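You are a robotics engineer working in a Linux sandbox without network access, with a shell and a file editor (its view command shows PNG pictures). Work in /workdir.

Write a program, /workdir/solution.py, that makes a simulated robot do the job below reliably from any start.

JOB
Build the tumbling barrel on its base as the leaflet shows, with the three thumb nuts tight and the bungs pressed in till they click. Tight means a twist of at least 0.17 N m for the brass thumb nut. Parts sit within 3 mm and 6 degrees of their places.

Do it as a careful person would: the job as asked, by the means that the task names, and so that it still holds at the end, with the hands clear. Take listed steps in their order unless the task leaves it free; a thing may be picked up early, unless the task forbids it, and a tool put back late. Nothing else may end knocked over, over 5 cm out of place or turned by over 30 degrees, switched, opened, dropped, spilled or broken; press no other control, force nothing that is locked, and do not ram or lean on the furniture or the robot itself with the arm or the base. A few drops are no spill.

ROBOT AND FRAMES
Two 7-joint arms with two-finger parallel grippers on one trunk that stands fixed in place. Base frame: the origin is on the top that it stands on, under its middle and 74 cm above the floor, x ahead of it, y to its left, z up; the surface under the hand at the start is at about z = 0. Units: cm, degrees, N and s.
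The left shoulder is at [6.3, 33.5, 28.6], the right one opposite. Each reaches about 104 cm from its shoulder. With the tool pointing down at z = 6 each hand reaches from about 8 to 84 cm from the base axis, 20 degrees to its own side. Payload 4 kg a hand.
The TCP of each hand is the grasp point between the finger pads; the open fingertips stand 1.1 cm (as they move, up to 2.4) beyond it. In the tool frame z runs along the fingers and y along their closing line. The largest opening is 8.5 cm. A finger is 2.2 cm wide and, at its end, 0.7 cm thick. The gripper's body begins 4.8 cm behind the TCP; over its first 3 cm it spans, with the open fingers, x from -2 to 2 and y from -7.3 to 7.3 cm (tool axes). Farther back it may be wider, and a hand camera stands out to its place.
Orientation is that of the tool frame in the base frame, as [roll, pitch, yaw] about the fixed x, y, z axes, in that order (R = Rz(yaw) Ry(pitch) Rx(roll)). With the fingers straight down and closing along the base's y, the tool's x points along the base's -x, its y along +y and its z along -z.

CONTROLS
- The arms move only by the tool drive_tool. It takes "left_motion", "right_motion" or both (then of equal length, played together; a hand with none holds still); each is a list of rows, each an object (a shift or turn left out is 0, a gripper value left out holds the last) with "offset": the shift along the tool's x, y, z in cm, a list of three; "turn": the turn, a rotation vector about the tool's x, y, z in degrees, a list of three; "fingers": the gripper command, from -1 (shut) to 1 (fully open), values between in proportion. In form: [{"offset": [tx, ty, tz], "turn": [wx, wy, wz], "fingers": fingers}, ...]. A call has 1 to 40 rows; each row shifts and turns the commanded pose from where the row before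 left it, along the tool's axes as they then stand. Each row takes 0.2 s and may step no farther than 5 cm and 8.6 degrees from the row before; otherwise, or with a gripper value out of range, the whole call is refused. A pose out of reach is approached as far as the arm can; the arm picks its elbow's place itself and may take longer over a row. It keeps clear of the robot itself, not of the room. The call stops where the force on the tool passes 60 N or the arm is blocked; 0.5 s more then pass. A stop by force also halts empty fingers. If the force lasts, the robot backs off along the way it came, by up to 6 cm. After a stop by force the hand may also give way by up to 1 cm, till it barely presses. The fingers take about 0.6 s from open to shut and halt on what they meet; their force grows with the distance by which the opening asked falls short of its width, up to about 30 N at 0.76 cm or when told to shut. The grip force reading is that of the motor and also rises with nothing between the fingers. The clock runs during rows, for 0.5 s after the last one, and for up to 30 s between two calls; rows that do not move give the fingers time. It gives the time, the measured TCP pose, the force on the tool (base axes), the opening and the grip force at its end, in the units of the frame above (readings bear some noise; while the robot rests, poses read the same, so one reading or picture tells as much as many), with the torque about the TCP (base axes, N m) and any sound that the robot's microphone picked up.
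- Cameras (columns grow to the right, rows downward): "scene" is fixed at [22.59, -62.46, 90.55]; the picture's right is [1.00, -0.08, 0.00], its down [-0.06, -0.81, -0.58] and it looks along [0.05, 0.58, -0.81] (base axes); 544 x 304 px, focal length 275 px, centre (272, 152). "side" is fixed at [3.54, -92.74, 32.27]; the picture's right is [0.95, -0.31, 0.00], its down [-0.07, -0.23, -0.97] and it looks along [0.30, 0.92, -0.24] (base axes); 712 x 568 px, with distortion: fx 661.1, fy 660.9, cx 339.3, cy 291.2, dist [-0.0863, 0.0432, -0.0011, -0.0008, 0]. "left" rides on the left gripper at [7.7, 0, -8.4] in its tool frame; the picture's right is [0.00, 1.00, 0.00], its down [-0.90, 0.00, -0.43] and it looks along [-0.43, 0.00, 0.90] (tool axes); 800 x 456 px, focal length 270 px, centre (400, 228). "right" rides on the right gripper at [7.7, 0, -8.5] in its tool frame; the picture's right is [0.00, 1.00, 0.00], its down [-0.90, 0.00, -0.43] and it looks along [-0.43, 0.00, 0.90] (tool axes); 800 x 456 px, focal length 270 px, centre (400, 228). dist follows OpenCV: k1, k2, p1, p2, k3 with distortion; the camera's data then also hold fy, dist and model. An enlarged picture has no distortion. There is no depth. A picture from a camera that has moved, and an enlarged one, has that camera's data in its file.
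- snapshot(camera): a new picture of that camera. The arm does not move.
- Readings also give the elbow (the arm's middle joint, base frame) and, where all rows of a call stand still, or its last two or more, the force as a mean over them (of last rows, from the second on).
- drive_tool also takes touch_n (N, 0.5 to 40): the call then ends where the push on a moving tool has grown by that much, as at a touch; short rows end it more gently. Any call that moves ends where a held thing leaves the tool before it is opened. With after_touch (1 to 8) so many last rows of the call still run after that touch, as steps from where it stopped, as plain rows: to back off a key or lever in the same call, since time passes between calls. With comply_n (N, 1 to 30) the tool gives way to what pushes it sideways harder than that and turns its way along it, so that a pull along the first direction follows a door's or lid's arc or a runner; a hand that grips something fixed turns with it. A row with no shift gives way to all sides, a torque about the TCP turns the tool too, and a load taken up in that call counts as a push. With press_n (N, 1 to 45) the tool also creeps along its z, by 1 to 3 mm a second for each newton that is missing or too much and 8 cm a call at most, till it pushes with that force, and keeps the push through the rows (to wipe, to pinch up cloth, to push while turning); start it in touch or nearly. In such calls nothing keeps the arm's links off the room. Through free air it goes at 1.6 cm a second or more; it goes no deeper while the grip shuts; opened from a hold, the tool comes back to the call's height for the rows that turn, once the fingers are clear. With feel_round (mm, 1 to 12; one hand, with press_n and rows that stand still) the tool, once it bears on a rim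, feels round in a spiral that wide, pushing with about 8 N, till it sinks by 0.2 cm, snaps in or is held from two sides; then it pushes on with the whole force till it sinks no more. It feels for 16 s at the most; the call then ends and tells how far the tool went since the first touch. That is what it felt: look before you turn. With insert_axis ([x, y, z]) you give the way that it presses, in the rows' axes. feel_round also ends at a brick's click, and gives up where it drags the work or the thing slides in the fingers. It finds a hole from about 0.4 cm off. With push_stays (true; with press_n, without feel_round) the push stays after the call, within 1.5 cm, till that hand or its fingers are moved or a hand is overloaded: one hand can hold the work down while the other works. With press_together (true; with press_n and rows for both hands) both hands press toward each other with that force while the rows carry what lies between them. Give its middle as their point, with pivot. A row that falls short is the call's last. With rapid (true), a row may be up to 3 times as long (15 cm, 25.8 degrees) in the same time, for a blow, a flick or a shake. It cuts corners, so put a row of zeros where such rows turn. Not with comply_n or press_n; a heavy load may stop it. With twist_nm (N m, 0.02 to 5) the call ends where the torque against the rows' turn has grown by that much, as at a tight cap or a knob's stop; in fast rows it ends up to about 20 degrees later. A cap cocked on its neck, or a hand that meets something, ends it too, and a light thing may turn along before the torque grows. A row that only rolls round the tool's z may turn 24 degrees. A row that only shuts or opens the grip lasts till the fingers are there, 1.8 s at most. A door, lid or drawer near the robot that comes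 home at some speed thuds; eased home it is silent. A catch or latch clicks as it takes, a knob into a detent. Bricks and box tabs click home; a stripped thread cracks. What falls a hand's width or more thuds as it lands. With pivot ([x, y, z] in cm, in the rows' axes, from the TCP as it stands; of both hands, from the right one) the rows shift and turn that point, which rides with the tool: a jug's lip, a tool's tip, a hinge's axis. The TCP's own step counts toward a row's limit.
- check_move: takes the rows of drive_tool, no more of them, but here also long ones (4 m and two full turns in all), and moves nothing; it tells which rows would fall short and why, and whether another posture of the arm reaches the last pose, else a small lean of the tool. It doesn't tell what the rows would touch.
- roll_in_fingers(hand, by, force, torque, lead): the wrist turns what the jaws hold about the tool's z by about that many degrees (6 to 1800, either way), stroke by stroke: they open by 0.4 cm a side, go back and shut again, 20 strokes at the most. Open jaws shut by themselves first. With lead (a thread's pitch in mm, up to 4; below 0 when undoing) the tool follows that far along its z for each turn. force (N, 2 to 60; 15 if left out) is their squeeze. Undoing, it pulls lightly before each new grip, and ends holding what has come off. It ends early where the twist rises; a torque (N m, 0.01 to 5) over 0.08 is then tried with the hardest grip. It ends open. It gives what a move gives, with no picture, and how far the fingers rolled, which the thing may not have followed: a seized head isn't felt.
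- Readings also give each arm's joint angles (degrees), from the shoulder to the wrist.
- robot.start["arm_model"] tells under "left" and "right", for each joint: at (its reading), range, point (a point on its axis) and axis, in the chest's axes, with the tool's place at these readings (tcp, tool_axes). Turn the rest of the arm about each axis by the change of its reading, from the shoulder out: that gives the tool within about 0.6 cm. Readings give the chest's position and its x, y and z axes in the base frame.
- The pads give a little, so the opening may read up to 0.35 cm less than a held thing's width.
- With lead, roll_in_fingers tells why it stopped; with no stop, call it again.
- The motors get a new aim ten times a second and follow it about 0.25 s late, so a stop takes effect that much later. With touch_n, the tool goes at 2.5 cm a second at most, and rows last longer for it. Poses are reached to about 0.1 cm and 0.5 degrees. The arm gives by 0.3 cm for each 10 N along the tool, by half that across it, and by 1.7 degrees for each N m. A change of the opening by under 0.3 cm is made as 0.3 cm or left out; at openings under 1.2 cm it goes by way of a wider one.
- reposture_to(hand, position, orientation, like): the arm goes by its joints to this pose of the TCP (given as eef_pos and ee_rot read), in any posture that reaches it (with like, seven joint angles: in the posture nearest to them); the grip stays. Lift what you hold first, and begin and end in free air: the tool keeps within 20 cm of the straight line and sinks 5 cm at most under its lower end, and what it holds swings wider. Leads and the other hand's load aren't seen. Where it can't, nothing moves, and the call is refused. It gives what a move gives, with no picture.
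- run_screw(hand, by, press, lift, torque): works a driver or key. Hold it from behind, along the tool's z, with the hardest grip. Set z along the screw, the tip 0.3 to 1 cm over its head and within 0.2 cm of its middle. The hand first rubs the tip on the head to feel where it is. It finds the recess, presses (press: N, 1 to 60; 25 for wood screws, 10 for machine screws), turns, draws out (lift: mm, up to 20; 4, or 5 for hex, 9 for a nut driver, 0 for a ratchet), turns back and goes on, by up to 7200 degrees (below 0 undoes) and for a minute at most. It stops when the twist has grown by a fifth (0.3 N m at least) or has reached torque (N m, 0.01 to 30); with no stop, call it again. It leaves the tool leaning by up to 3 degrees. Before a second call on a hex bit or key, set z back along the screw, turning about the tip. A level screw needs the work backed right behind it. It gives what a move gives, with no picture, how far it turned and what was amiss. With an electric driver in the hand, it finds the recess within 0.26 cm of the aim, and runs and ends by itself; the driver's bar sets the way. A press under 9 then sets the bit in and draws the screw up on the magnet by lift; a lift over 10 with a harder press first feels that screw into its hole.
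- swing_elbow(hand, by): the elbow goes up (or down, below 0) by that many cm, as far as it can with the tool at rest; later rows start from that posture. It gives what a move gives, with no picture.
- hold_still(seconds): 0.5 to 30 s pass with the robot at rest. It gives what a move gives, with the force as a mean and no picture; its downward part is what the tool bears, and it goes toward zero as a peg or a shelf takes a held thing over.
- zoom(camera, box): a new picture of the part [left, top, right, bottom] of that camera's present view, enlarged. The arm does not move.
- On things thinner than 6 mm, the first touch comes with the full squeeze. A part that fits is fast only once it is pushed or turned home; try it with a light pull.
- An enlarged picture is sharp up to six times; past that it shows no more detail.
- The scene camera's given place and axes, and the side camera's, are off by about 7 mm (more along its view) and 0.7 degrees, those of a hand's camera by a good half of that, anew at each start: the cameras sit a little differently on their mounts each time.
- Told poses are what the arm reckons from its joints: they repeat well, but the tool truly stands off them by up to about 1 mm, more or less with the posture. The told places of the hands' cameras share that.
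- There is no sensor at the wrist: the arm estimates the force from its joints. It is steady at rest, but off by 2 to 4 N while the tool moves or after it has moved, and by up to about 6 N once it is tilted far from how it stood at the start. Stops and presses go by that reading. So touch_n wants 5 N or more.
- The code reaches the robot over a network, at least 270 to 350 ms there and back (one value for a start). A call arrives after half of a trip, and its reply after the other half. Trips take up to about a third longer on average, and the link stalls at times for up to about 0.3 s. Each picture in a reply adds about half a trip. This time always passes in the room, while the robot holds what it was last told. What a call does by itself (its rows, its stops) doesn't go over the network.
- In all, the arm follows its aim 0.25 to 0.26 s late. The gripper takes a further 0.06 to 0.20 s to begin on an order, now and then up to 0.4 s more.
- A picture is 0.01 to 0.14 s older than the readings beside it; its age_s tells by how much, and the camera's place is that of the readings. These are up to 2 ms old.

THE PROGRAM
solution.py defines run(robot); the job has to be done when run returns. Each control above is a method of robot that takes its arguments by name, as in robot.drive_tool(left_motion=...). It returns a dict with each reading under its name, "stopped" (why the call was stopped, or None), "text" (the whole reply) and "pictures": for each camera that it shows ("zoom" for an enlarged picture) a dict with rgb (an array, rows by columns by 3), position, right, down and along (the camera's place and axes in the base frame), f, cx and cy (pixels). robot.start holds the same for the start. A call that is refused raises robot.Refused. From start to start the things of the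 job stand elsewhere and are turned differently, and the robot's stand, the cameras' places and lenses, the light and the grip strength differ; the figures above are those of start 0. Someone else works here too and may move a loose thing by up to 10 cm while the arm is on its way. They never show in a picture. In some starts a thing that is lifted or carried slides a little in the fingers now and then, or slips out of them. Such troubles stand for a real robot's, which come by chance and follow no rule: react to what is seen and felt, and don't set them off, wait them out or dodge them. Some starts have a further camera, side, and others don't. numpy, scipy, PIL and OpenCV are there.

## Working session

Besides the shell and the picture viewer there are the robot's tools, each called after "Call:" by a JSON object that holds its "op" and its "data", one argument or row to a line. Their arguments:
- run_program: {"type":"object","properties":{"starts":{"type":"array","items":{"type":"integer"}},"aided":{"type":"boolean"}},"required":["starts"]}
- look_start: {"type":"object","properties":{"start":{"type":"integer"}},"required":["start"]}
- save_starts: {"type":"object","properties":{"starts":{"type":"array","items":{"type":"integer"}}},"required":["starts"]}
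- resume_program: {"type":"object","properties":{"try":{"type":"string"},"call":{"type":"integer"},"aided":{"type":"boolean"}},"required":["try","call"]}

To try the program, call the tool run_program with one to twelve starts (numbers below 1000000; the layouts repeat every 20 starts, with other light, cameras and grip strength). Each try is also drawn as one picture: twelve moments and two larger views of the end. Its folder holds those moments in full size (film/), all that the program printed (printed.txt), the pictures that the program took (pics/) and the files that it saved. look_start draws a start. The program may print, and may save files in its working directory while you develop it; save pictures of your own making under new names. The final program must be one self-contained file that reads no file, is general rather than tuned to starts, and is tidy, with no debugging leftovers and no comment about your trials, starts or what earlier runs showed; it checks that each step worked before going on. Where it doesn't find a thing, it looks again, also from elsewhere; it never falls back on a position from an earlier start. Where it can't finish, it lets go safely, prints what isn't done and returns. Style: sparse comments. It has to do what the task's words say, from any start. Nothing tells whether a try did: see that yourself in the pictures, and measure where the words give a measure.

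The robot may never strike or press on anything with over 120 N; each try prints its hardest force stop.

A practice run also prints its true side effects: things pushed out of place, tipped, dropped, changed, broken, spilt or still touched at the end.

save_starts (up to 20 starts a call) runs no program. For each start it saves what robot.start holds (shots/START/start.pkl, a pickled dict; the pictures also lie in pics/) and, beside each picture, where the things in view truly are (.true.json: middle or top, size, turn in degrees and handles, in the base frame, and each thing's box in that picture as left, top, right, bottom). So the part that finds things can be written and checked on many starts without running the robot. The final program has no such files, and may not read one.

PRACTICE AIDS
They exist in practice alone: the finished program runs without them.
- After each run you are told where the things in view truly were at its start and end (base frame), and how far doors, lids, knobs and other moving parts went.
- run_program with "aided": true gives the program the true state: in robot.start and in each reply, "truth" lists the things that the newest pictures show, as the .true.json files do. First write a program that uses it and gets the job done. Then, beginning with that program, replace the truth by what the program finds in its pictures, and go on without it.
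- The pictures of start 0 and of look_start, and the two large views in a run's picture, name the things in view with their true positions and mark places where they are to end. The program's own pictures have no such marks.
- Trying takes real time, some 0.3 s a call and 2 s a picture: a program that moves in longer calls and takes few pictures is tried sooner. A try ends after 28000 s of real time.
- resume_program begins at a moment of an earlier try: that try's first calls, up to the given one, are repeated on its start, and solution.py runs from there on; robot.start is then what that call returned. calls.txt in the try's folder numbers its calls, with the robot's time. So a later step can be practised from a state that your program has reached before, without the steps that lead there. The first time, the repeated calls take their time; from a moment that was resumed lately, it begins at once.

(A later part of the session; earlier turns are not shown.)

```bash
cd /workdir && ls && ls dev dev/src && wc -l dev/src/*.py && cat dev/src/a_math.py dev/src/b_arm.py
```

```text
dev
pics
runs
shots
solution.py
start0
tmp
dev:
cal1.py
core0.py
data.py
dbg.py
e1.py
e10.py
e2.py
e3.py
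e4.py
e5.py
e6.py
e7.py
e8.py
e9.py
e_head.py
geo1.py
geo2.py
geo3.py
geo4.py
k1.py
lib0.py
model14.py
old
src
t1.py
t2.py
t3.py
t4.py
util.py
x1.py
x2.py
x3.py
x4.py

dev/src:
a_math.py
b_arm.py
c_shapes.py
d_view.py
   91 dev/src/a_math.py
  145 dev/src/b_arm.py
  182 dev/src/c_shapes.py
  194 dev/src/d_view.py
  612 total
"""Builds the tumbling barrel on its base. Units: cm, degrees, N."""
from functools import cached_property

import cv2
import numpy as np
from scipy.ndimage import gaussian_filter1d
from scipy.optimize import least_squares
from scipy.spatial.transform import Rotation

UP = np.array([0.0, 0.0, 1.0])


class Trouble(Exception):
    pass


# ---------------------------------------------------------------- poses (4 x 4)

def shift(x=0.0, y=0.0, z=0.0):
    T = np.eye(4)
    T[:3, 3] = x, y, z
    return T


def turn(vector):
    T = np.eye(4)
    T[:3, :3] = cv2.Rodrigues(np.radians(np.asarray(vector, float)))[0]
    return T


def rx(angle):
    return turn([angle, 0, 0])


def ry(angle):
    return turn([0, angle, 0])


def rz(angle):
    return turn([0, 0, angle])


def inverse(T):
    return np.linalg.inv(T)


def apply(T, points):
    return np.asarray(points) @ T[:3, :3].T + T[:3, 3]


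def rotation(T):
    return np.degrees(Rotation.from_matrix(T[:3, :3]).as_rotvec())


def placed(point, T):
    T = T.copy()
    T[:3, 3] = point
    return T


def raised(T, z):
    return placed([T[0, 3], T[1, 3], z], T)


def wrap(angle):
    return (angle + 180) % 360 - 180


def unit(angle):
    return np.array([np.cos(np.radians(angle)), np.sin(np.radians(angle)), 0.0])


def heading(vector):
    return np.degrees(np.arctan2(vector[1], vector[0]))


def norm(vector):
    return np.linalg.norm(vector, axis=-1)


def apart(A, B):
    return norm(A[:2, 3] - B[:2, 3])


def lean(T):
    return np.degrees(np.arccos(np.clip(T[2, 2], -1, 1)))


def down(yaw, pitch=0.0):
    """Fingers down, the camera's side toward yaw; pitch swings the fingers to that side."""
    return rz(yaw) @ rx(180) @ ry(pitch)


# ---------------------------------------------------------------- arms

MOUNT = shift(7.70, 0, -8.485) @ rz(90) @ rx(-25.5)
FOCAL, CENTRE = 270.5, np.array([400.0, 228.0])
TIP = 2.43
SAFE = 20.0


class Arm:
    def __init__(self, robot, name):
        self.robot, self.name = robot, name
        self.error = np.eye(4)
        self.read_model(robot.start['arm_model'][name], np.array(robot.start['chest position']))
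        self.aim = None
        self.read(robot.start)
        outward = 55 * np.sign(self.shoulder[1])
        self.home = shift(*(self.shoulder + 44 * unit(outward) + 7 * UP)) @ down(outward)

    def read_model(self, model, chest):
        """Straightens the told arm to get its shoulder, link lengths and joint senses."""
        T, axes, points = np.eye(4), [], []
        for axis, point, angle in zip(np.array(model['axis']), np.array(model['point']), model['at']):
            axes.append(T[:3, :3] @ axis)
            points.append(apply(T, point) + chest)
            T = T @ shift(*point) @ turn(-angle * axis / norm(axis)) @ shift(*-point)
        self.sense = np.sign([axis[1 if i % 2 else 2] for i, axis in enumerate(axes)])
        self.flange = np.eye(4)
        self.flange[:3, :3] = np.round(T[:3, :3] @ np.array(model['tool_axes']).T)
        self.shoulder = np.array([points[0][0], points[0][1], points[1][2]])
        self.links = np.diff([points[1][2], points[3][2], points[5][2], (apply(T, model['tcp']) + chest)[2]])
        self.limit = np.array(model['range'])[:, 1]

    def joints(self, T):
        """Joint angles for a tool pose with the elbow up, or None."""
        upper, fore, hand = self.links
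        wrist = T[:3, 3] - hand * T[:3, 2] - self.shoulder
        span = norm(wrist)
        bend = (span ** 2 - upper ** 2 - fore ** 2) / (2 * upper * fore)
        if abs(bend) >= 1:
            return None
        q1, q4 = heading(wrist), np.degrees(np.arccos(bend))
        q2 = np.degrees(np.arccos(wrist[2] / span) - np.arccos((span ** 2 + upper ** 2 - fore ** 2) / (2 * span * upper)))
        rest = (rz(q1) @ ry(q2 + q4)).T @ T @ self.flange.T
        q5, q6 = heading(rest[:, 2]), lean(rest)
        if abs(q5) > 90:
            q5, q6 = wrap(q5 + 180), -q6
        q7 = heading(((rz(q5) @ ry(q6)).T @ rest)[:, 0])
        return np.array([q1, q2, 0, q4, q5, q6, q7]) * self.sense

    def strain(self, T):
        """How awkward a tool pose is; infinite out of reach."""
        q = self.joints(T)
        if q is None or q[3] < 18 or np.any(abs(q) > self.limit - [30, 5, 0, 2.5, 5, 4, 25]):
            return np.inf
        return (max(0, abs(q[6]) - 80) / 40) ** 2 + max(0, q[3] - 137) / 4 + max(0, 35 - q[3]) / 10 + (q[4] / 70) ** 2

    def read(self, reply):
        self.T = shift(*reply[self.name + '_eef_pos'])
        self.T[:3, :3] = Rotation.from_euler('xyz', reply[self.name + '_ee_rot'], degrees=True).as_matrix()
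        self.q = np.array(reply[self.name + '_joint angles'])
        self.opening = reply[self.name + '_opening']
        self.force = np.array(reply[self.name + '_ft_force'])
        if self.aim is None:
            self.aim = self.T
        return reply

    def drive(self, way, opening=None, step=4.8, **options):
        """Leads the commanded pose through the poses of way; False if it was stopped."""
        rows, last = [], self.aim
        for T in way:
            move = inverse(last) @ T
            count = int(max(1, np.ceil(norm(move[:3, 3]) / step), np.ceil(norm(rotation(move)) / 8.4)))
            spin = rotation(move) / count
            rows += [{'offset': (turn(-i * spin)[:3, :3] @ move[:3, 3] / count).tolist(), 'turn': spin.tolist()}
                     for i in range(count)]
            last = T
        if opening is not None:
            rows[0]['fingers'] = float(np.clip(opening / 4.26 - 1, -1, 1))
        for i in range(0, len(rows), 40):
            self.reply = self.read(self.robot.drive_tool(**{self.name + '_motion': rows[i:i + 40]}, **options))
            if self.reply['stopped']:
                self.aim = self.T
                return False
        self.aim = last
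        return True

    def arrived(self, T, within=0.22):
        miss = inverse(self.T) @ T
        return norm(miss[:3, 3]) < within and norm(rotation(miss)) < 4 * within

    def go(self, *way, **options):
        """A move through free air."""
        if not self.drive(way, **options):
            return False
        if not self.arrived(way[-1]):
            self.aim = self.T
            return self.drive(way[-1:]) and self.arrived(way[-1], 0.5)
        return True

    def grip(self, opening):
        self.drive([self.aim], opening=opening)

    def polar(self, T):
        """Azimuth and radius round the shoulder, height, wrist turn and lean of a tool pose."""
        radial = T[:3, 3] - self.shoulder
        local = rz(-heading(radial)) @ placed([0, 0, 0], T)
        axis = np.cross(-UP, local[:3, 2])
        tilt = axis / max(norm(axis), 1e-9) * (180 - lean(local))
        return np.r_[heading(radial), norm(radial[:2]), T[2, 3], heading((turn(-tilt) @ local)[:, 0]), tilt]

    def travel(self, T, height=SAFE, **options):
        """Up, round the shoulder without winding the wrist past its end, and down to T."""
        top = max(height, self.aim[2, 3])
        first, last = self.polar(raised(self.aim, top)), self.polar(raised(T, max(height, T[2, 3])))
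        wound = -self.q[6] * self.sense[6]
        first[3] = wound + wrap(first[3] - wound)
        change = last - first
        count = int(max(1, norm([np.radians(change[0]) * max(first[1], last[1]), *change[1:3]]) / 4.5 + 1,
                        norm([abs(change[0] + change[3]), *change[4:]]) / 7.8 + 1))
        way = [raised(self.aim, top)] if top > self.aim[2, 3] + 0.1 else []
        for azimuth, radius, z, wrist, *tilt in np.linspace(first, last, count + 1)[1:]:
            way.append(raised(shift(*(self.shoulder + radius * unit(azimuth))), z) @ rz(azimuth) @ turn(tilt) @ down(wrist))
        return self.go(*way, T, **options)

    def twisted(self):
        q = self.joints(self.T)
        return q is not None and max(abs(wrap(self.q - q))[[0, 2, 6]]) > 40

    def reposture(self, T):
        self.read(self.robot.reposture_to(
            hand=self.name, position=T[:3, 3].tolist(), like=self.joints(T).tolist(),
            orientation=Rotation.from_matrix(T[:3, :3]).as_euler('xyz', degrees=True).tolist()))
        self.aim = T if self.arrived(T) else self.T

    def picture(self, point=None, size=None):
        """The whole view, or one enlarged to show size cm round a point."""
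        if point is None:
            return View(self, self.robot.snapshot(camera=self.name)['pictures'][self.name])
        seen = apply(inverse(self.T @ MOUNT @ self.error), point)
        half = CENTRE * np.clip(FOCAL * size / seen[2] / CENTRE[1], 1 / 6, 1)
        middle = np.clip(CENTRE + FOCAL * seen[:2] / seen[2], half, 2 * CENTRE - half)
        box = np.clip(np.r_[middle - half, middle + half], 0, np.r_[2 * CENTRE, 2 * CENTRE])
        return View(self, self.robot.zoom(camera=self.name, box=box.tolist())['pictures']['zoom'])
```

```bash
cd /workdir && cat dev/src/c_shapes.py dev/src/d_view.py
```

```text
# ---------------------------------------------------------------- shapes

def polygon(apothem, sides=36, first=0.0, at=(0, 0, 0)):
    reach = apothem / np.cos(np.pi / sides)
    return np.array([at + reach * unit(first + 360 * (i + 0.5) / sides) for i in range(sides)])[:, :2]


def oblong(x0, x1, y0, y1):
    return [(x0, y0), (x1, y0), (x1, y1), (x0, y1)]


def edge(a, b, face, other, sharp=True):
    """Samples of an edge: point, direction, the normals of both faces, and whether it shows face-on too."""
    a, b = np.array(a, float), np.array(b, float)
    count = int(4 * np.sqrt(norm(b - a))) + 1 if sharp else int(norm(b - a)) + 1
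    return [np.r_[a + (b - a) * (i + 0.5) / count, (b - a) / norm(b - a), face, other, sharp] for i in range(count)]


def ring(radius, z, face=UP, at=(0, 0, 0), upright=True):
    return [np.r_[at + radius * unit(angle) + z * UP, unit(angle + 90), face, unit(angle) if upright else face, True]
            for angle in np.arange(0, 360, 15 if radius < 3 else 5)]


def hole(radius, z, at=(0, 0, 0), face=UP):
    return ring(radius, z, face, at, upright=False)


def wall(a, b):
    """Where a black wall of the base, facing to the right of a-b, meets the bright floor."""
    face = np.cross(b - a, UP) / norm(b - a)
    return edge(a + 0.8 * UP, b + 0.8 * UP, face, face) + edge(a + 2.2 * UP, b + 2.2 * UP, face, UP, False) * 2


class Solid:
    """An upright convex prism."""

    def __init__(self, outline, low, high):
        self.outline, self.low, self.high = np.array(outline, float), low, high
        sides = np.roll(self.outline, -1, 0) - self.outline
        normals = sides[:, ::-1] * [1, -1] / norm(sides)[:, None]
        self.normals = np.r_[np.c_[normals, np.zeros(len(normals))], [UP, -UP]]
        self.depths = np.r_[np.sum(normals * self.outline, 1), high, -low]
        self.corners = np.array([[*corner, z] for z in (low, high) for corner in self.outline])

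    def beyond(self, points):
        return points @ self.normals.T - self.depths

    def edges(self):
        (low, high), faces, found = np.split(self.corners, 2), self.normals[:-2], []
        for i in range(len(faces)):
            found += edge(low[i], high[i], faces[i - 1], faces[i], len(faces) < 9)
            if len(faces) < 9:
                found += edge(low[i - 1], low[i], faces[i - 1], -UP) + edge(high[i - 1], high[i], faces[i - 1], UP)
        return found


class Cylinder(Solid):
    def __init__(self, radius, low, high, at=(0, 0, 0)):
        super().__init__(polygon(radius, at=at), low, high)
        self.rims = ring(radius, low, -UP, at) + ring(radius, high, UP, at)

    def edges(self):
        return super().edges() + self.rims


class Kind:
    """A sort of thing, standing on its origin. The fingertips take a part at the height tip."""

    def __init__(self, name, solids, width=0.0, tip=0.0, symmetry=360, yaws=(0,), marks=(), plain=False):
        self.name, self.solids, self.width, self.tip = name, solids, width, tip
        self.turns, self.yaws = range(0, 360, symmetry), yaws
        self.corners = np.concatenate([solid.corners for solid in solids])
        self.height, self.radius = self.corners[:, 2].max(), norm(self.corners[:, :2]).max()
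        self.edges = np.array([*marks, *([] if plain else sum((solid.edges() for solid in solids), []))])

    def grasp(self, yaw, pitch):
        cos, sin, _ = unit(pitch)
        return shift(z=self.tip + cos + 0.8 * abs(sin)) @ down(yaw, pitch) @ shift(z=1 - TIP)


class Thing:
    def __init__(self, kind, T):
        self.kind, self.T = kind, T

    def at(self, height=0.5):
        return apply(self.T, height * self.kind.height * UP)

    def distance(self, points):
        """From the points to the thing, counting all that lies under it as solid."""
        local = apply(inverse(self.T), points)
        if self.T[2, 2] > 0.9:
            local = local[(norm(local[:, :2]) < self.kind.radius + 3) & (local[:, 2] < self.kind.height + 3)]
        return min(solid.beyond(local)[:, solid.normals @ self.T[2, :3] > -0.5].max(1).min(initial=3.0)
                   for solid in self.kind.solids)

    def hides(self, eye, points):
        local, hidden = apply(inverse(self.T), np.r_[[eye], points]), np.zeros(len(points), bool)
        for solid in self.kind.solids:
            depths = solid.beyond(local) + 0.02
            start, end = depths[0], depths[1:]
            open_ = ~((start > 0) & (end > 0)).any(1)
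            crossing = start / (start - end[open_] + 1e-12)
            hidden[open_] |= (np.where(start > 0, crossing, 0).max(1) < np.where(end[open_] > 0, crossing, 1).min(1))
        return hidden


def base_kind():
    solids, marks = [Cylinder(9.7, 0, 0.8), Solid(polygon(1.13, 6, 30), 0.8, 2.2)], ring(9.7, 0.8)
    for angle in range(0, 360, 60):
        out, side = unit(angle), unit(angle + 90)
        solids.append(Solid([(r * out + s * r * side / 3 ** 0.5)[:2] for r, s in ((4.77, -1), (6.5, -1), (6.5, 1), (4.77, 1))], 0.8, 2.2))
        marks += wall(6.5 * out - 3.5 * side, 6.5 * out + 3.5 * side) + wall(4.77 * out + 1.9 * side, 4.77 * out - 1.9 * side)
    for angle in THIRDS:
        out, side = -unit(angle), 0.58 * unit(angle - 90)
        solids += [Solid([(r * out + s * side)[:2] for r, s in ((1, -1), (5.2, -1), (5.2, 1), (1, 1))], 0.8, 2.2),
                   Cylinder(0.3, 0.8, 12.4, -8.5 * out)]
        marks += wall(1.6 * out - side, 4.6 * out - side) + wall(4.6 * out + side, 1.6 * out + side)
        marks += hole(0.22, 12.4, -8.5 * out)[::3]
    return Kind('base', solids, marks=marks, plain=True)


THIRDS = (90, 210, 330)
AXLE = Kind('axle', [Solid(polygon(0.8, 6, 30), 0, 14)], 1.6, 8.5, 60)
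VANE = Kind('vane', [Solid(oblong(-2, 2, -0.25, 0.25), 0, 9.8)], 0.5, 6.0, 180)
STAVE = Kind('stave', [Solid([(-2.94, -0.4), (2.94, -0.4), (3.4, 0.4), (-3.4, 0.4)], 0, 10)], 0.8, 8.5, 360, (0, 180))
TUBE = Kind('tube', [Cylinder(0.7, 0, 10)], 1.4, 5.2, 15)
PLATE = Kind('plate', [Solid(polygon(6.45, 6), 0, 0.8), Cylinder(9.7, 0.8, 1.6), Cylinder(1.7, 1.6, 3.8)],
             3.4, 1.75, 120, range(90, 210, 15),
             sum((hole(0.45, 1.6, 8.5 * unit(angle)) + hole(1.05, 1.6, 3.6 * unit(angle)) for angle in THIRDS), []))
NUT = Kind('nut', [Cylinder(0.7, 0, 0.45), Cylinder(1.25, 0.45, 1.5)], 2.5, 0.25, 15, marks=hole(0.4, 1.5) + hole(0.4, 0, face=-UP))
BUNG = Kind('bung', [Cylinder(1.05, 0, 0.7), Cylinder(1.35, 0.7, 1.0), Cylinder(0.8, 1.0, 2.4)], 1.6, 1.18, 15)
BASE = base_kind()
LEAFLET = Kind('leaflet', [Solid([(0, 0), (22, 0), (20.2, 26.6)], -21.2, 21.2), Solid(oblong(21.5, 40, 0, 90), -90, 90)])
COLUMN = Kind('column', [Cylinder(5.5, 0, 20), Cylinder(8, 20, 36)])

# Where the parts stand in the rack, and where they go on the base.
STOCK = ([(AXLE, shift(7.5, 9.5, 0.6) @ rz(90))] + [(VANE, shift(x, 9.5, 0.6) @ rz(90)) for x in (-1, -5.5, -10)]
         + [(STAVE, shift(x, 0, 0.6) @ rz(-90)) for x in (10, 6, 2, -2, -6, -10)]
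         + [(TUBE, shift(x, 16.4, 0.6)) for x in (7, 0, -7)])
STEPS = [(AXLE, [shift(z=0.8)]),
         (VANE, [rz(angle) @ shift(3.24, 0, 0.8) for angle in (30, 150, 270)]),
         (STAVE, [rz(angle - 90) @ shift(0, 5.6, 0.8) for angle in (0, 60, 120)]),
         (STAVE, [rz(angle - 90) @ shift(0, 5.6, 0.8) for angle in (180, 240, 300)]),
         (TUBE, [rz(angle) @ shift(8.5, 0, 0.8) for angle in THIRDS]),
         (PLATE, [shift(z=10.0)]),
         (NUT, [rz(angle) @ shift(8.5, 0, 11.6) for angle in THIRDS]),
         (BUNG, [rz(angle) @ shift(3.6, 0, 10.9) for angle in THIRDS])]


def holder(kind, T):
    x, y = abs(kind.corners[:, :2]).max(0) + 0.45
    return Solid(apply(T, np.c_[oblong(-x, x, -y, y), np.zeros(4)])[:, :2], 0.6, 2.6)


RACK = Kind('rack', [Solid(oblong(-12.7, 12.7, -4.8, 18.8), 0, 0.6)] + [holder(kind, T) for kind, T in STOCK])


def hand_points(opening):
    """Points on the skin of the gripper, its camera and the wrist, in the tool frame."""
    h, points = opening / 2, []
    outline = [(1.1, h, TIP), (1.1, h + 0.7, TIP), (1.1, h + 0.7, 1.8), (0.8, h + 1.35, 1.7), (0.8, h + 1.35, -0.3),
               (1.35, h + 3.2, -2.1), (1.35, 6.4 + h / 4, -6.4), (1.95, 6.4 + h / 4, -8.3), (1.95, 3.75, -10)]
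    for a, b in zip(np.array(outline), np.array(outline[1:])):
        for point in np.linspace(a, b, int(norm(b - a) / 0.7) + 2):
            points += [point * [x, y, 1] for x in (-1, 0, 1) for y in (-1, 1)]
    points += [(x, y * h, z) for x in (-1.1, 1.1) for y in (-1, 1) for z in (-1.3, -0.4, 0.5, 1.4)]
    points += [(x, y, -4.8) for x in (-1.95, 0, 1.95) for y in np.linspace(-5, 5, 11)]
    for x0, x1, y, z in ((-3.75, 3.75, 3.75, -7.5), (-5.5, -3.2, 2.5, -8.3), (3.7, 9.9, 1.4, -8.0), (3.7, 9.9, 1.4, -11.9),
                         (0, 7.9, 4.7, -14)):
        points += [(u, v, z) for u in np.linspace(x0, x1, 8) for v in np.linspace(-y, y, 7)]
    points += [4.6 * unit(angle) - z * UP for angle in range(0, 360, 30) for z in range(13, 35, 3)]
    return np.array(points, float)


def fingers(tool, opening):
    """Both fingers as things that hide part of a picture."""
    h = opening / 2 + 0.07
    kind = Kind('finger', [Solid(oblong(h, h + 1.4, -1.5, TIP + 0.1), -1.2, 1.2),
                           Solid([(h, -1.3), (h / 3 + 0.5, -7), (7 + h / 4, -7), (h + 3.4, -1.8), (h + 1.5, 0)], -1.9, 1.9)], plain=True)
    return [Thing(kind, tool @ rz(side) @ rx(90)) for side in (90, -90)]


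# ---------------------------------------------------------------- pictures

WAYS = 12


class View:
    def __init__(self, arm, picture):
        self.arm, self.rgb = arm, np.asarray(picture['rgb'], np.float32)
        self.size = np.array(self.rgb.shape[1::-1])
        self.f, self.centre = picture['f'], np.array([picture['cx'], picture['cy']]) - 0.5
        self.told = shift(*picture['position'])
        self.told[:3, :3] = Rotation.from_matrix(np.array([picture['right'], picture['down'], picture['along']]).T).as_matrix()
        self.tool = self.told @ inverse(MOUNT)
        self.fingers = fingers(self.tool, arm.opening)
        self.tone = np.log(self.rgb + 25)

    @property
    def camera(self):
        return self.told @ self.arm.error

    def project(self, points, camera=None):
        seen = apply(inverse(self.camera if camera is None else camera), points)
        return self.centre + self.f * seen[..., :2] / np.maximum(seen[..., 2:], 1e-3)

    def cast(self, pixels, z):
        """Where the rays through these pixels are at the height z."""
        eye = self.camera[:3, 3]
        rays = np.insert((pixels - self.centre) / self.f, 2, 1, -1) @ self.camera[:3, :3].T
        return eye + rays * ((z - eye[2]) / np.minimum(rays[..., 2], -1e-3))[..., None]

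    def inside(self, pixels):
        return np.all((pixels > 4) & (pixels < self.size - 5), -1)

    def shows(self, points, things=()):
        shown = self.inside(self.project(points))
        for thing in [*self.fingers, *things]:
            shown[shown] = ~thing.hides(self.camera[:3, 3], points[shown])
        return shown

    def outline(self, thing, others=()):
        """The visible samples of a thing's edges and their directions, in its own frame."""
        edges, eye = thing.kind.edges, apply(inverse(thing.T), self.camera[:3, 3])
        one, other = (np.sum(edges[:, i:i + 3] * (eye - edges[:, :3]), 1) > 0 for i in (6, 9))
        edges = edges[(one != other) | (one & (edges[:, 12] > 0))]
        edges = edges[self.shows(apply(thing.T, edges[:, :3]), {thing, *others})]
        return edges[:, :3], edges[:, 3:6]

    def across(self, points, directions):
        """The pixels of edge samples and the unit normals of the edges there."""
        pixels = self.project(points)
        along = self.project(points + 0.01 * directions) - pixels
        return pixels, along[..., ::-1] * [1, -1] / (norm(along)[..., None] + 1e-9)

    @cached_property
    def contours(self):
        """Edge pixels, and the direction across them in steps of 180 / WAYS degrees."""
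        soft = cv2.GaussianBlur(self.tone, (0, 0), 1.0)
        gx, gy = cv2.Sobel(soft, -1, 1, 0) * 125, cv2.Sobel(soft, -1, 0, 1) * 125
        floor = max(9, 2.2 * np.median(np.hypot(gx, gy).max(2)))
        on = cv2.Canny(gx.astype(np.int16), gy.astype(np.int16), floor, 2 * floor, L2gradient=True) > 0
        return on, np.angle(np.sum((gx + 1j * gy) ** 2, 2)) * WAYS / (2 * np.pi)

    @cached_property
    def gaps(self):
        return gap_maps(*self.contours)

    def gap(self, pixels, normals, maps=None):
        """How far the pixels are from an edge that runs their way."""
        way = np.round(np.arctan2(normals[..., 1], normals[..., 0]) * WAYS / np.pi).astype(int) % WAYS
        column, row = (np.clip(pixels[..., i] + 0.5, 0, self.size[i] - 1).astype(int) for i in (0, 1))
        return (self.gaps if maps is None else maps)[way, row, column]

    def nearest_edge(self, pixels, normals, slack):
        """The signed distance to the edge near each pixel, and how clear it is (0 to 1)."""
        steps = np.arange(-12, 12.1, 0.5)
        grid = (pixels[:, None, None] + normals[:, None, None] * steps[:, None, None]
                + normals[:, None, None, ::-1] * [1, -1] * np.arange(-2, 3)[:, None]).astype(np.float32)
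        tones = cv2.remap(self.tone, grid.reshape(len(pixels), -1, 2), None, cv2.INTER_LINEAR, borderMode=cv2.BORDER_REPLICATE)
        slope = 2 * norm(gaussian_filter1d(tones.reshape(*grid.shape[:3], 3).mean(2), 2, 1, order=1))
        before, here, after = slope[:, :-2], slope[:, 1:-1], slope[:, 2:]
        clear = np.where((here > before) & (here >= after), here ** 2 / (here ** 2 + 0.025 ** 2), 0)
        best = np.arange(len(pixels)), np.argmax(clear * here ** 0.3 * np.exp(-(steps[1:-1] / slack[:, None]) ** 2 / 8), 1)
        bend = np.minimum(before[best] - 2 * here[best] + after[best], -1e-6)
        return steps[1:-1][best[1]] + np.clip(0.25 * (before[best] - after[best]) / bend, -1, 1), clear[best]


def gap_maps(on, way):
    return np.array([cv2.distanceTransform(np.uint8(~on | (abs((way - i + WAYS / 2) % WAYS - WAYS / 2) > 1.1)), cv2.DIST_L2, 3)
                     for i in range(WAYS)])


def moves(points, pivot):
    """How the points shift with each cm and degree that the frame pivot moves: 6 x n x 3."""
    axes = pivot[:3, :3].T[:, None]
    return np.r_[axes + 0 * points, np.radians(np.cross(axes, points - pivot[:3, 3]))]


def moved(T, pivot, by):
    return pivot @ shift(*by[:3]) @ turn(by[3:]) @ inverse(pivot) @ T


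def roam(thing, views, spread, others, pivot):
    """A random search, ever narrower, for the move that lays a thing's edges on those in the views."""
    random, tracks = np.random.default_rng(0), []
    for view in views:
        points, directions = view.outline(thing, others)
        points = apply(thing.T, points)
        pixels, normals = view.across(points, directions @ thing.T[:3, :3].T)
        flow = (view.project(points + 0.01 * moves(points, pivot) * spread[:, None, None]) - pixels) * 100
        tracks.append((view, pixels, normals, flow))
    reach = np.median(np.concatenate([norm(norm(flow).T) for *_, flow in tracks] + [[1]]))
    trials = random.uniform(-1, 1, (2500, 6))
    for width in np.geomspace(0.25, min(0.06, 0.7 / reach), 7):
        score = sum(np.sum(1 / (1 + (view.gap(pixels + np.tensordot(trials, flow, 1), normals) / (1.2 + 0.4 * width * reach)) ** 2), 1)
                    for view, pixels, normals, flow in tracks) * (1 - 0.02 * np.sum(trials ** 2, 1))
        best = trials[np.argsort(-score)[:40]]
        trials = np.repeat(best, 15, 0) + random.normal(0, 1, (600, 6)) * random.uniform(0.2, 1, (600, 1)) * width
        trials = np.r_[best, trials + 0.6 * (random.permutation(trials) - random.permutation(trials)) * (random.random((600, 1)) < 0.4)]
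        trials = np.clip(trials, -1.2, 1.2)
    return best[0] * spread


def fit(thing, views, spread, others=(), pivot=None):
    """The pose, within spread (cm and degrees in the frame pivot), at which a thing's edges meet those
    in the views, and the share of them that do."""
    pivot, spread = thing.T if pivot is None else pivot, np.array(spread, float)
    others = [other for other in others if other is not thing]
    by, share = roam(thing, views, spread, others, pivot), 0.0
    for turn_ in range(6):
        T = moved(thing.T, pivot, by)
        if turn_ % 3 == 0:
            outlines = [(view, *view.outline(Thing(thing.kind, T), others)) for view in views]
        rows = []
        for view, points, directions in outlines:
            if len(points):
                points = apply(T, points)
                pixels, normals = view.across(points, directions @ T[:3, :3].T)
                slack = np.hypot(0.7, 0.025 * view.f / norm(points - view.camera[:3, 3]))
                miss, clear = view.nearest_edge(pixels, normals, slack)
                slopes = np.sum((view.project(points + 0.01 * moves(points, pivot)) - pixels) * normals, 2).T * 100
                rows.append(np.c_[slopes * spread / slack[:, None], miss / slack, clear])
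        if sum(map(len, rows)) < 15:
            return thing.T, 0.0
        slopes, miss, clear = np.split(np.concatenate(rows), [6, 7], 1)
        weight = clear / (1 + (miss / 1.5) ** 2) ** 2
        by = by + spread * np.linalg.solve(slopes.T @ (weight * slopes) + 4 * np.eye(6), (slopes.T @ (weight * miss))[:, 0] - 4 * by / spread)
        share = weight.mean()
    return moved(thing.T, pivot, by), share


def sweep(tops, views, corner, cells, yaws):
    """Lays edges that all lie at one height everywhere on the table; the pose that meets most edges in the views."""
    pitch, pad = 0.5, 70
    grid = np.dstack([*(corner[:, None, None] + pitch * np.indices(cells)), np.full(cells, tops[:, 2].mean())])
    met, seen = np.zeros((WAYS, *cells), np.float32), np.full(cells, 0.3)
    for view in views:
        shown = view.shows(grid.reshape(-1, 3)).reshape(cells)
        slack = 0.7 * view.f / norm(grid[shown] - view.camera[:3, 3])
        seen += shown
        for way in range(WAYS):
            met[way, shown] += np.exp(-(view.gap(*view.across(grid[shown], unit(way * 180 / WAYS))) / slack) ** 2)
    met = np.pad((met - 0.7 * met.mean(0)) / seen, ((0, 0), (pad, pad), (pad, pad))).astype(np.float32)
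    found = []
    for yaw in yaws:
        spots = np.round(apply(rz(yaw), tops[:, :3])[:, :2] / pitch).astype(int) + pad
        ways = np.round((heading(tops[:, 3:6].T) + yaw) * WAYS / 180).astype(int) % WAYS
        score = sum(met[way, i:i + cells[0], j:j + cells[1]] for way, (i, j) in zip(ways, spots)) / len(tops)
        found.append((score.max(), yaw, *grid.reshape(-1, 3)[score.argmax(), :2]))
    score, yaw, x, y = max(found)
    return shift(x, y) @ rz(yaw), score


def calibrate(arm, views, base, others):
    """Finds how the camera truly sits on the hand, and the base, from views of the base. Returns the share of edges met."""
    marks, seen, shares = np.array([[*corner, 1.5] for corner in polygon(6, 6)]), [], []
    for view in views:
        T, _ = fit(base, [view], (1.8, 1.8, 0.7, 0.6, 0.6, 5), others)
        T, share = fit(Thing(BASE, T), [view], (0.1, 0.1, 0.3, 1, 1, 0.5), others)
        shares.append(share)
        seen.append(view.project(apply(T, marks)))

    def poses(x):
        return shift(*x[:3]) @ turn(x[3:6]), base.T @ shift(*x[6:8]) @ rz(x[8])

    def misses(x):
        error, T = poses(x)
        return np.r_[x / 4, np.ravel([(view.project(apply(T, marks), view.told @ error) - pixels) * (share > 0.5)
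                                      for view, pixels, share in zip(views, seen, shares)])]

    found = least_squares(misses, np.zeros(9), loss='soft_l1')
    arm.error, base.T = poses(found.x)
    return shares, np.abs(found.fun[9:]).mean()
```

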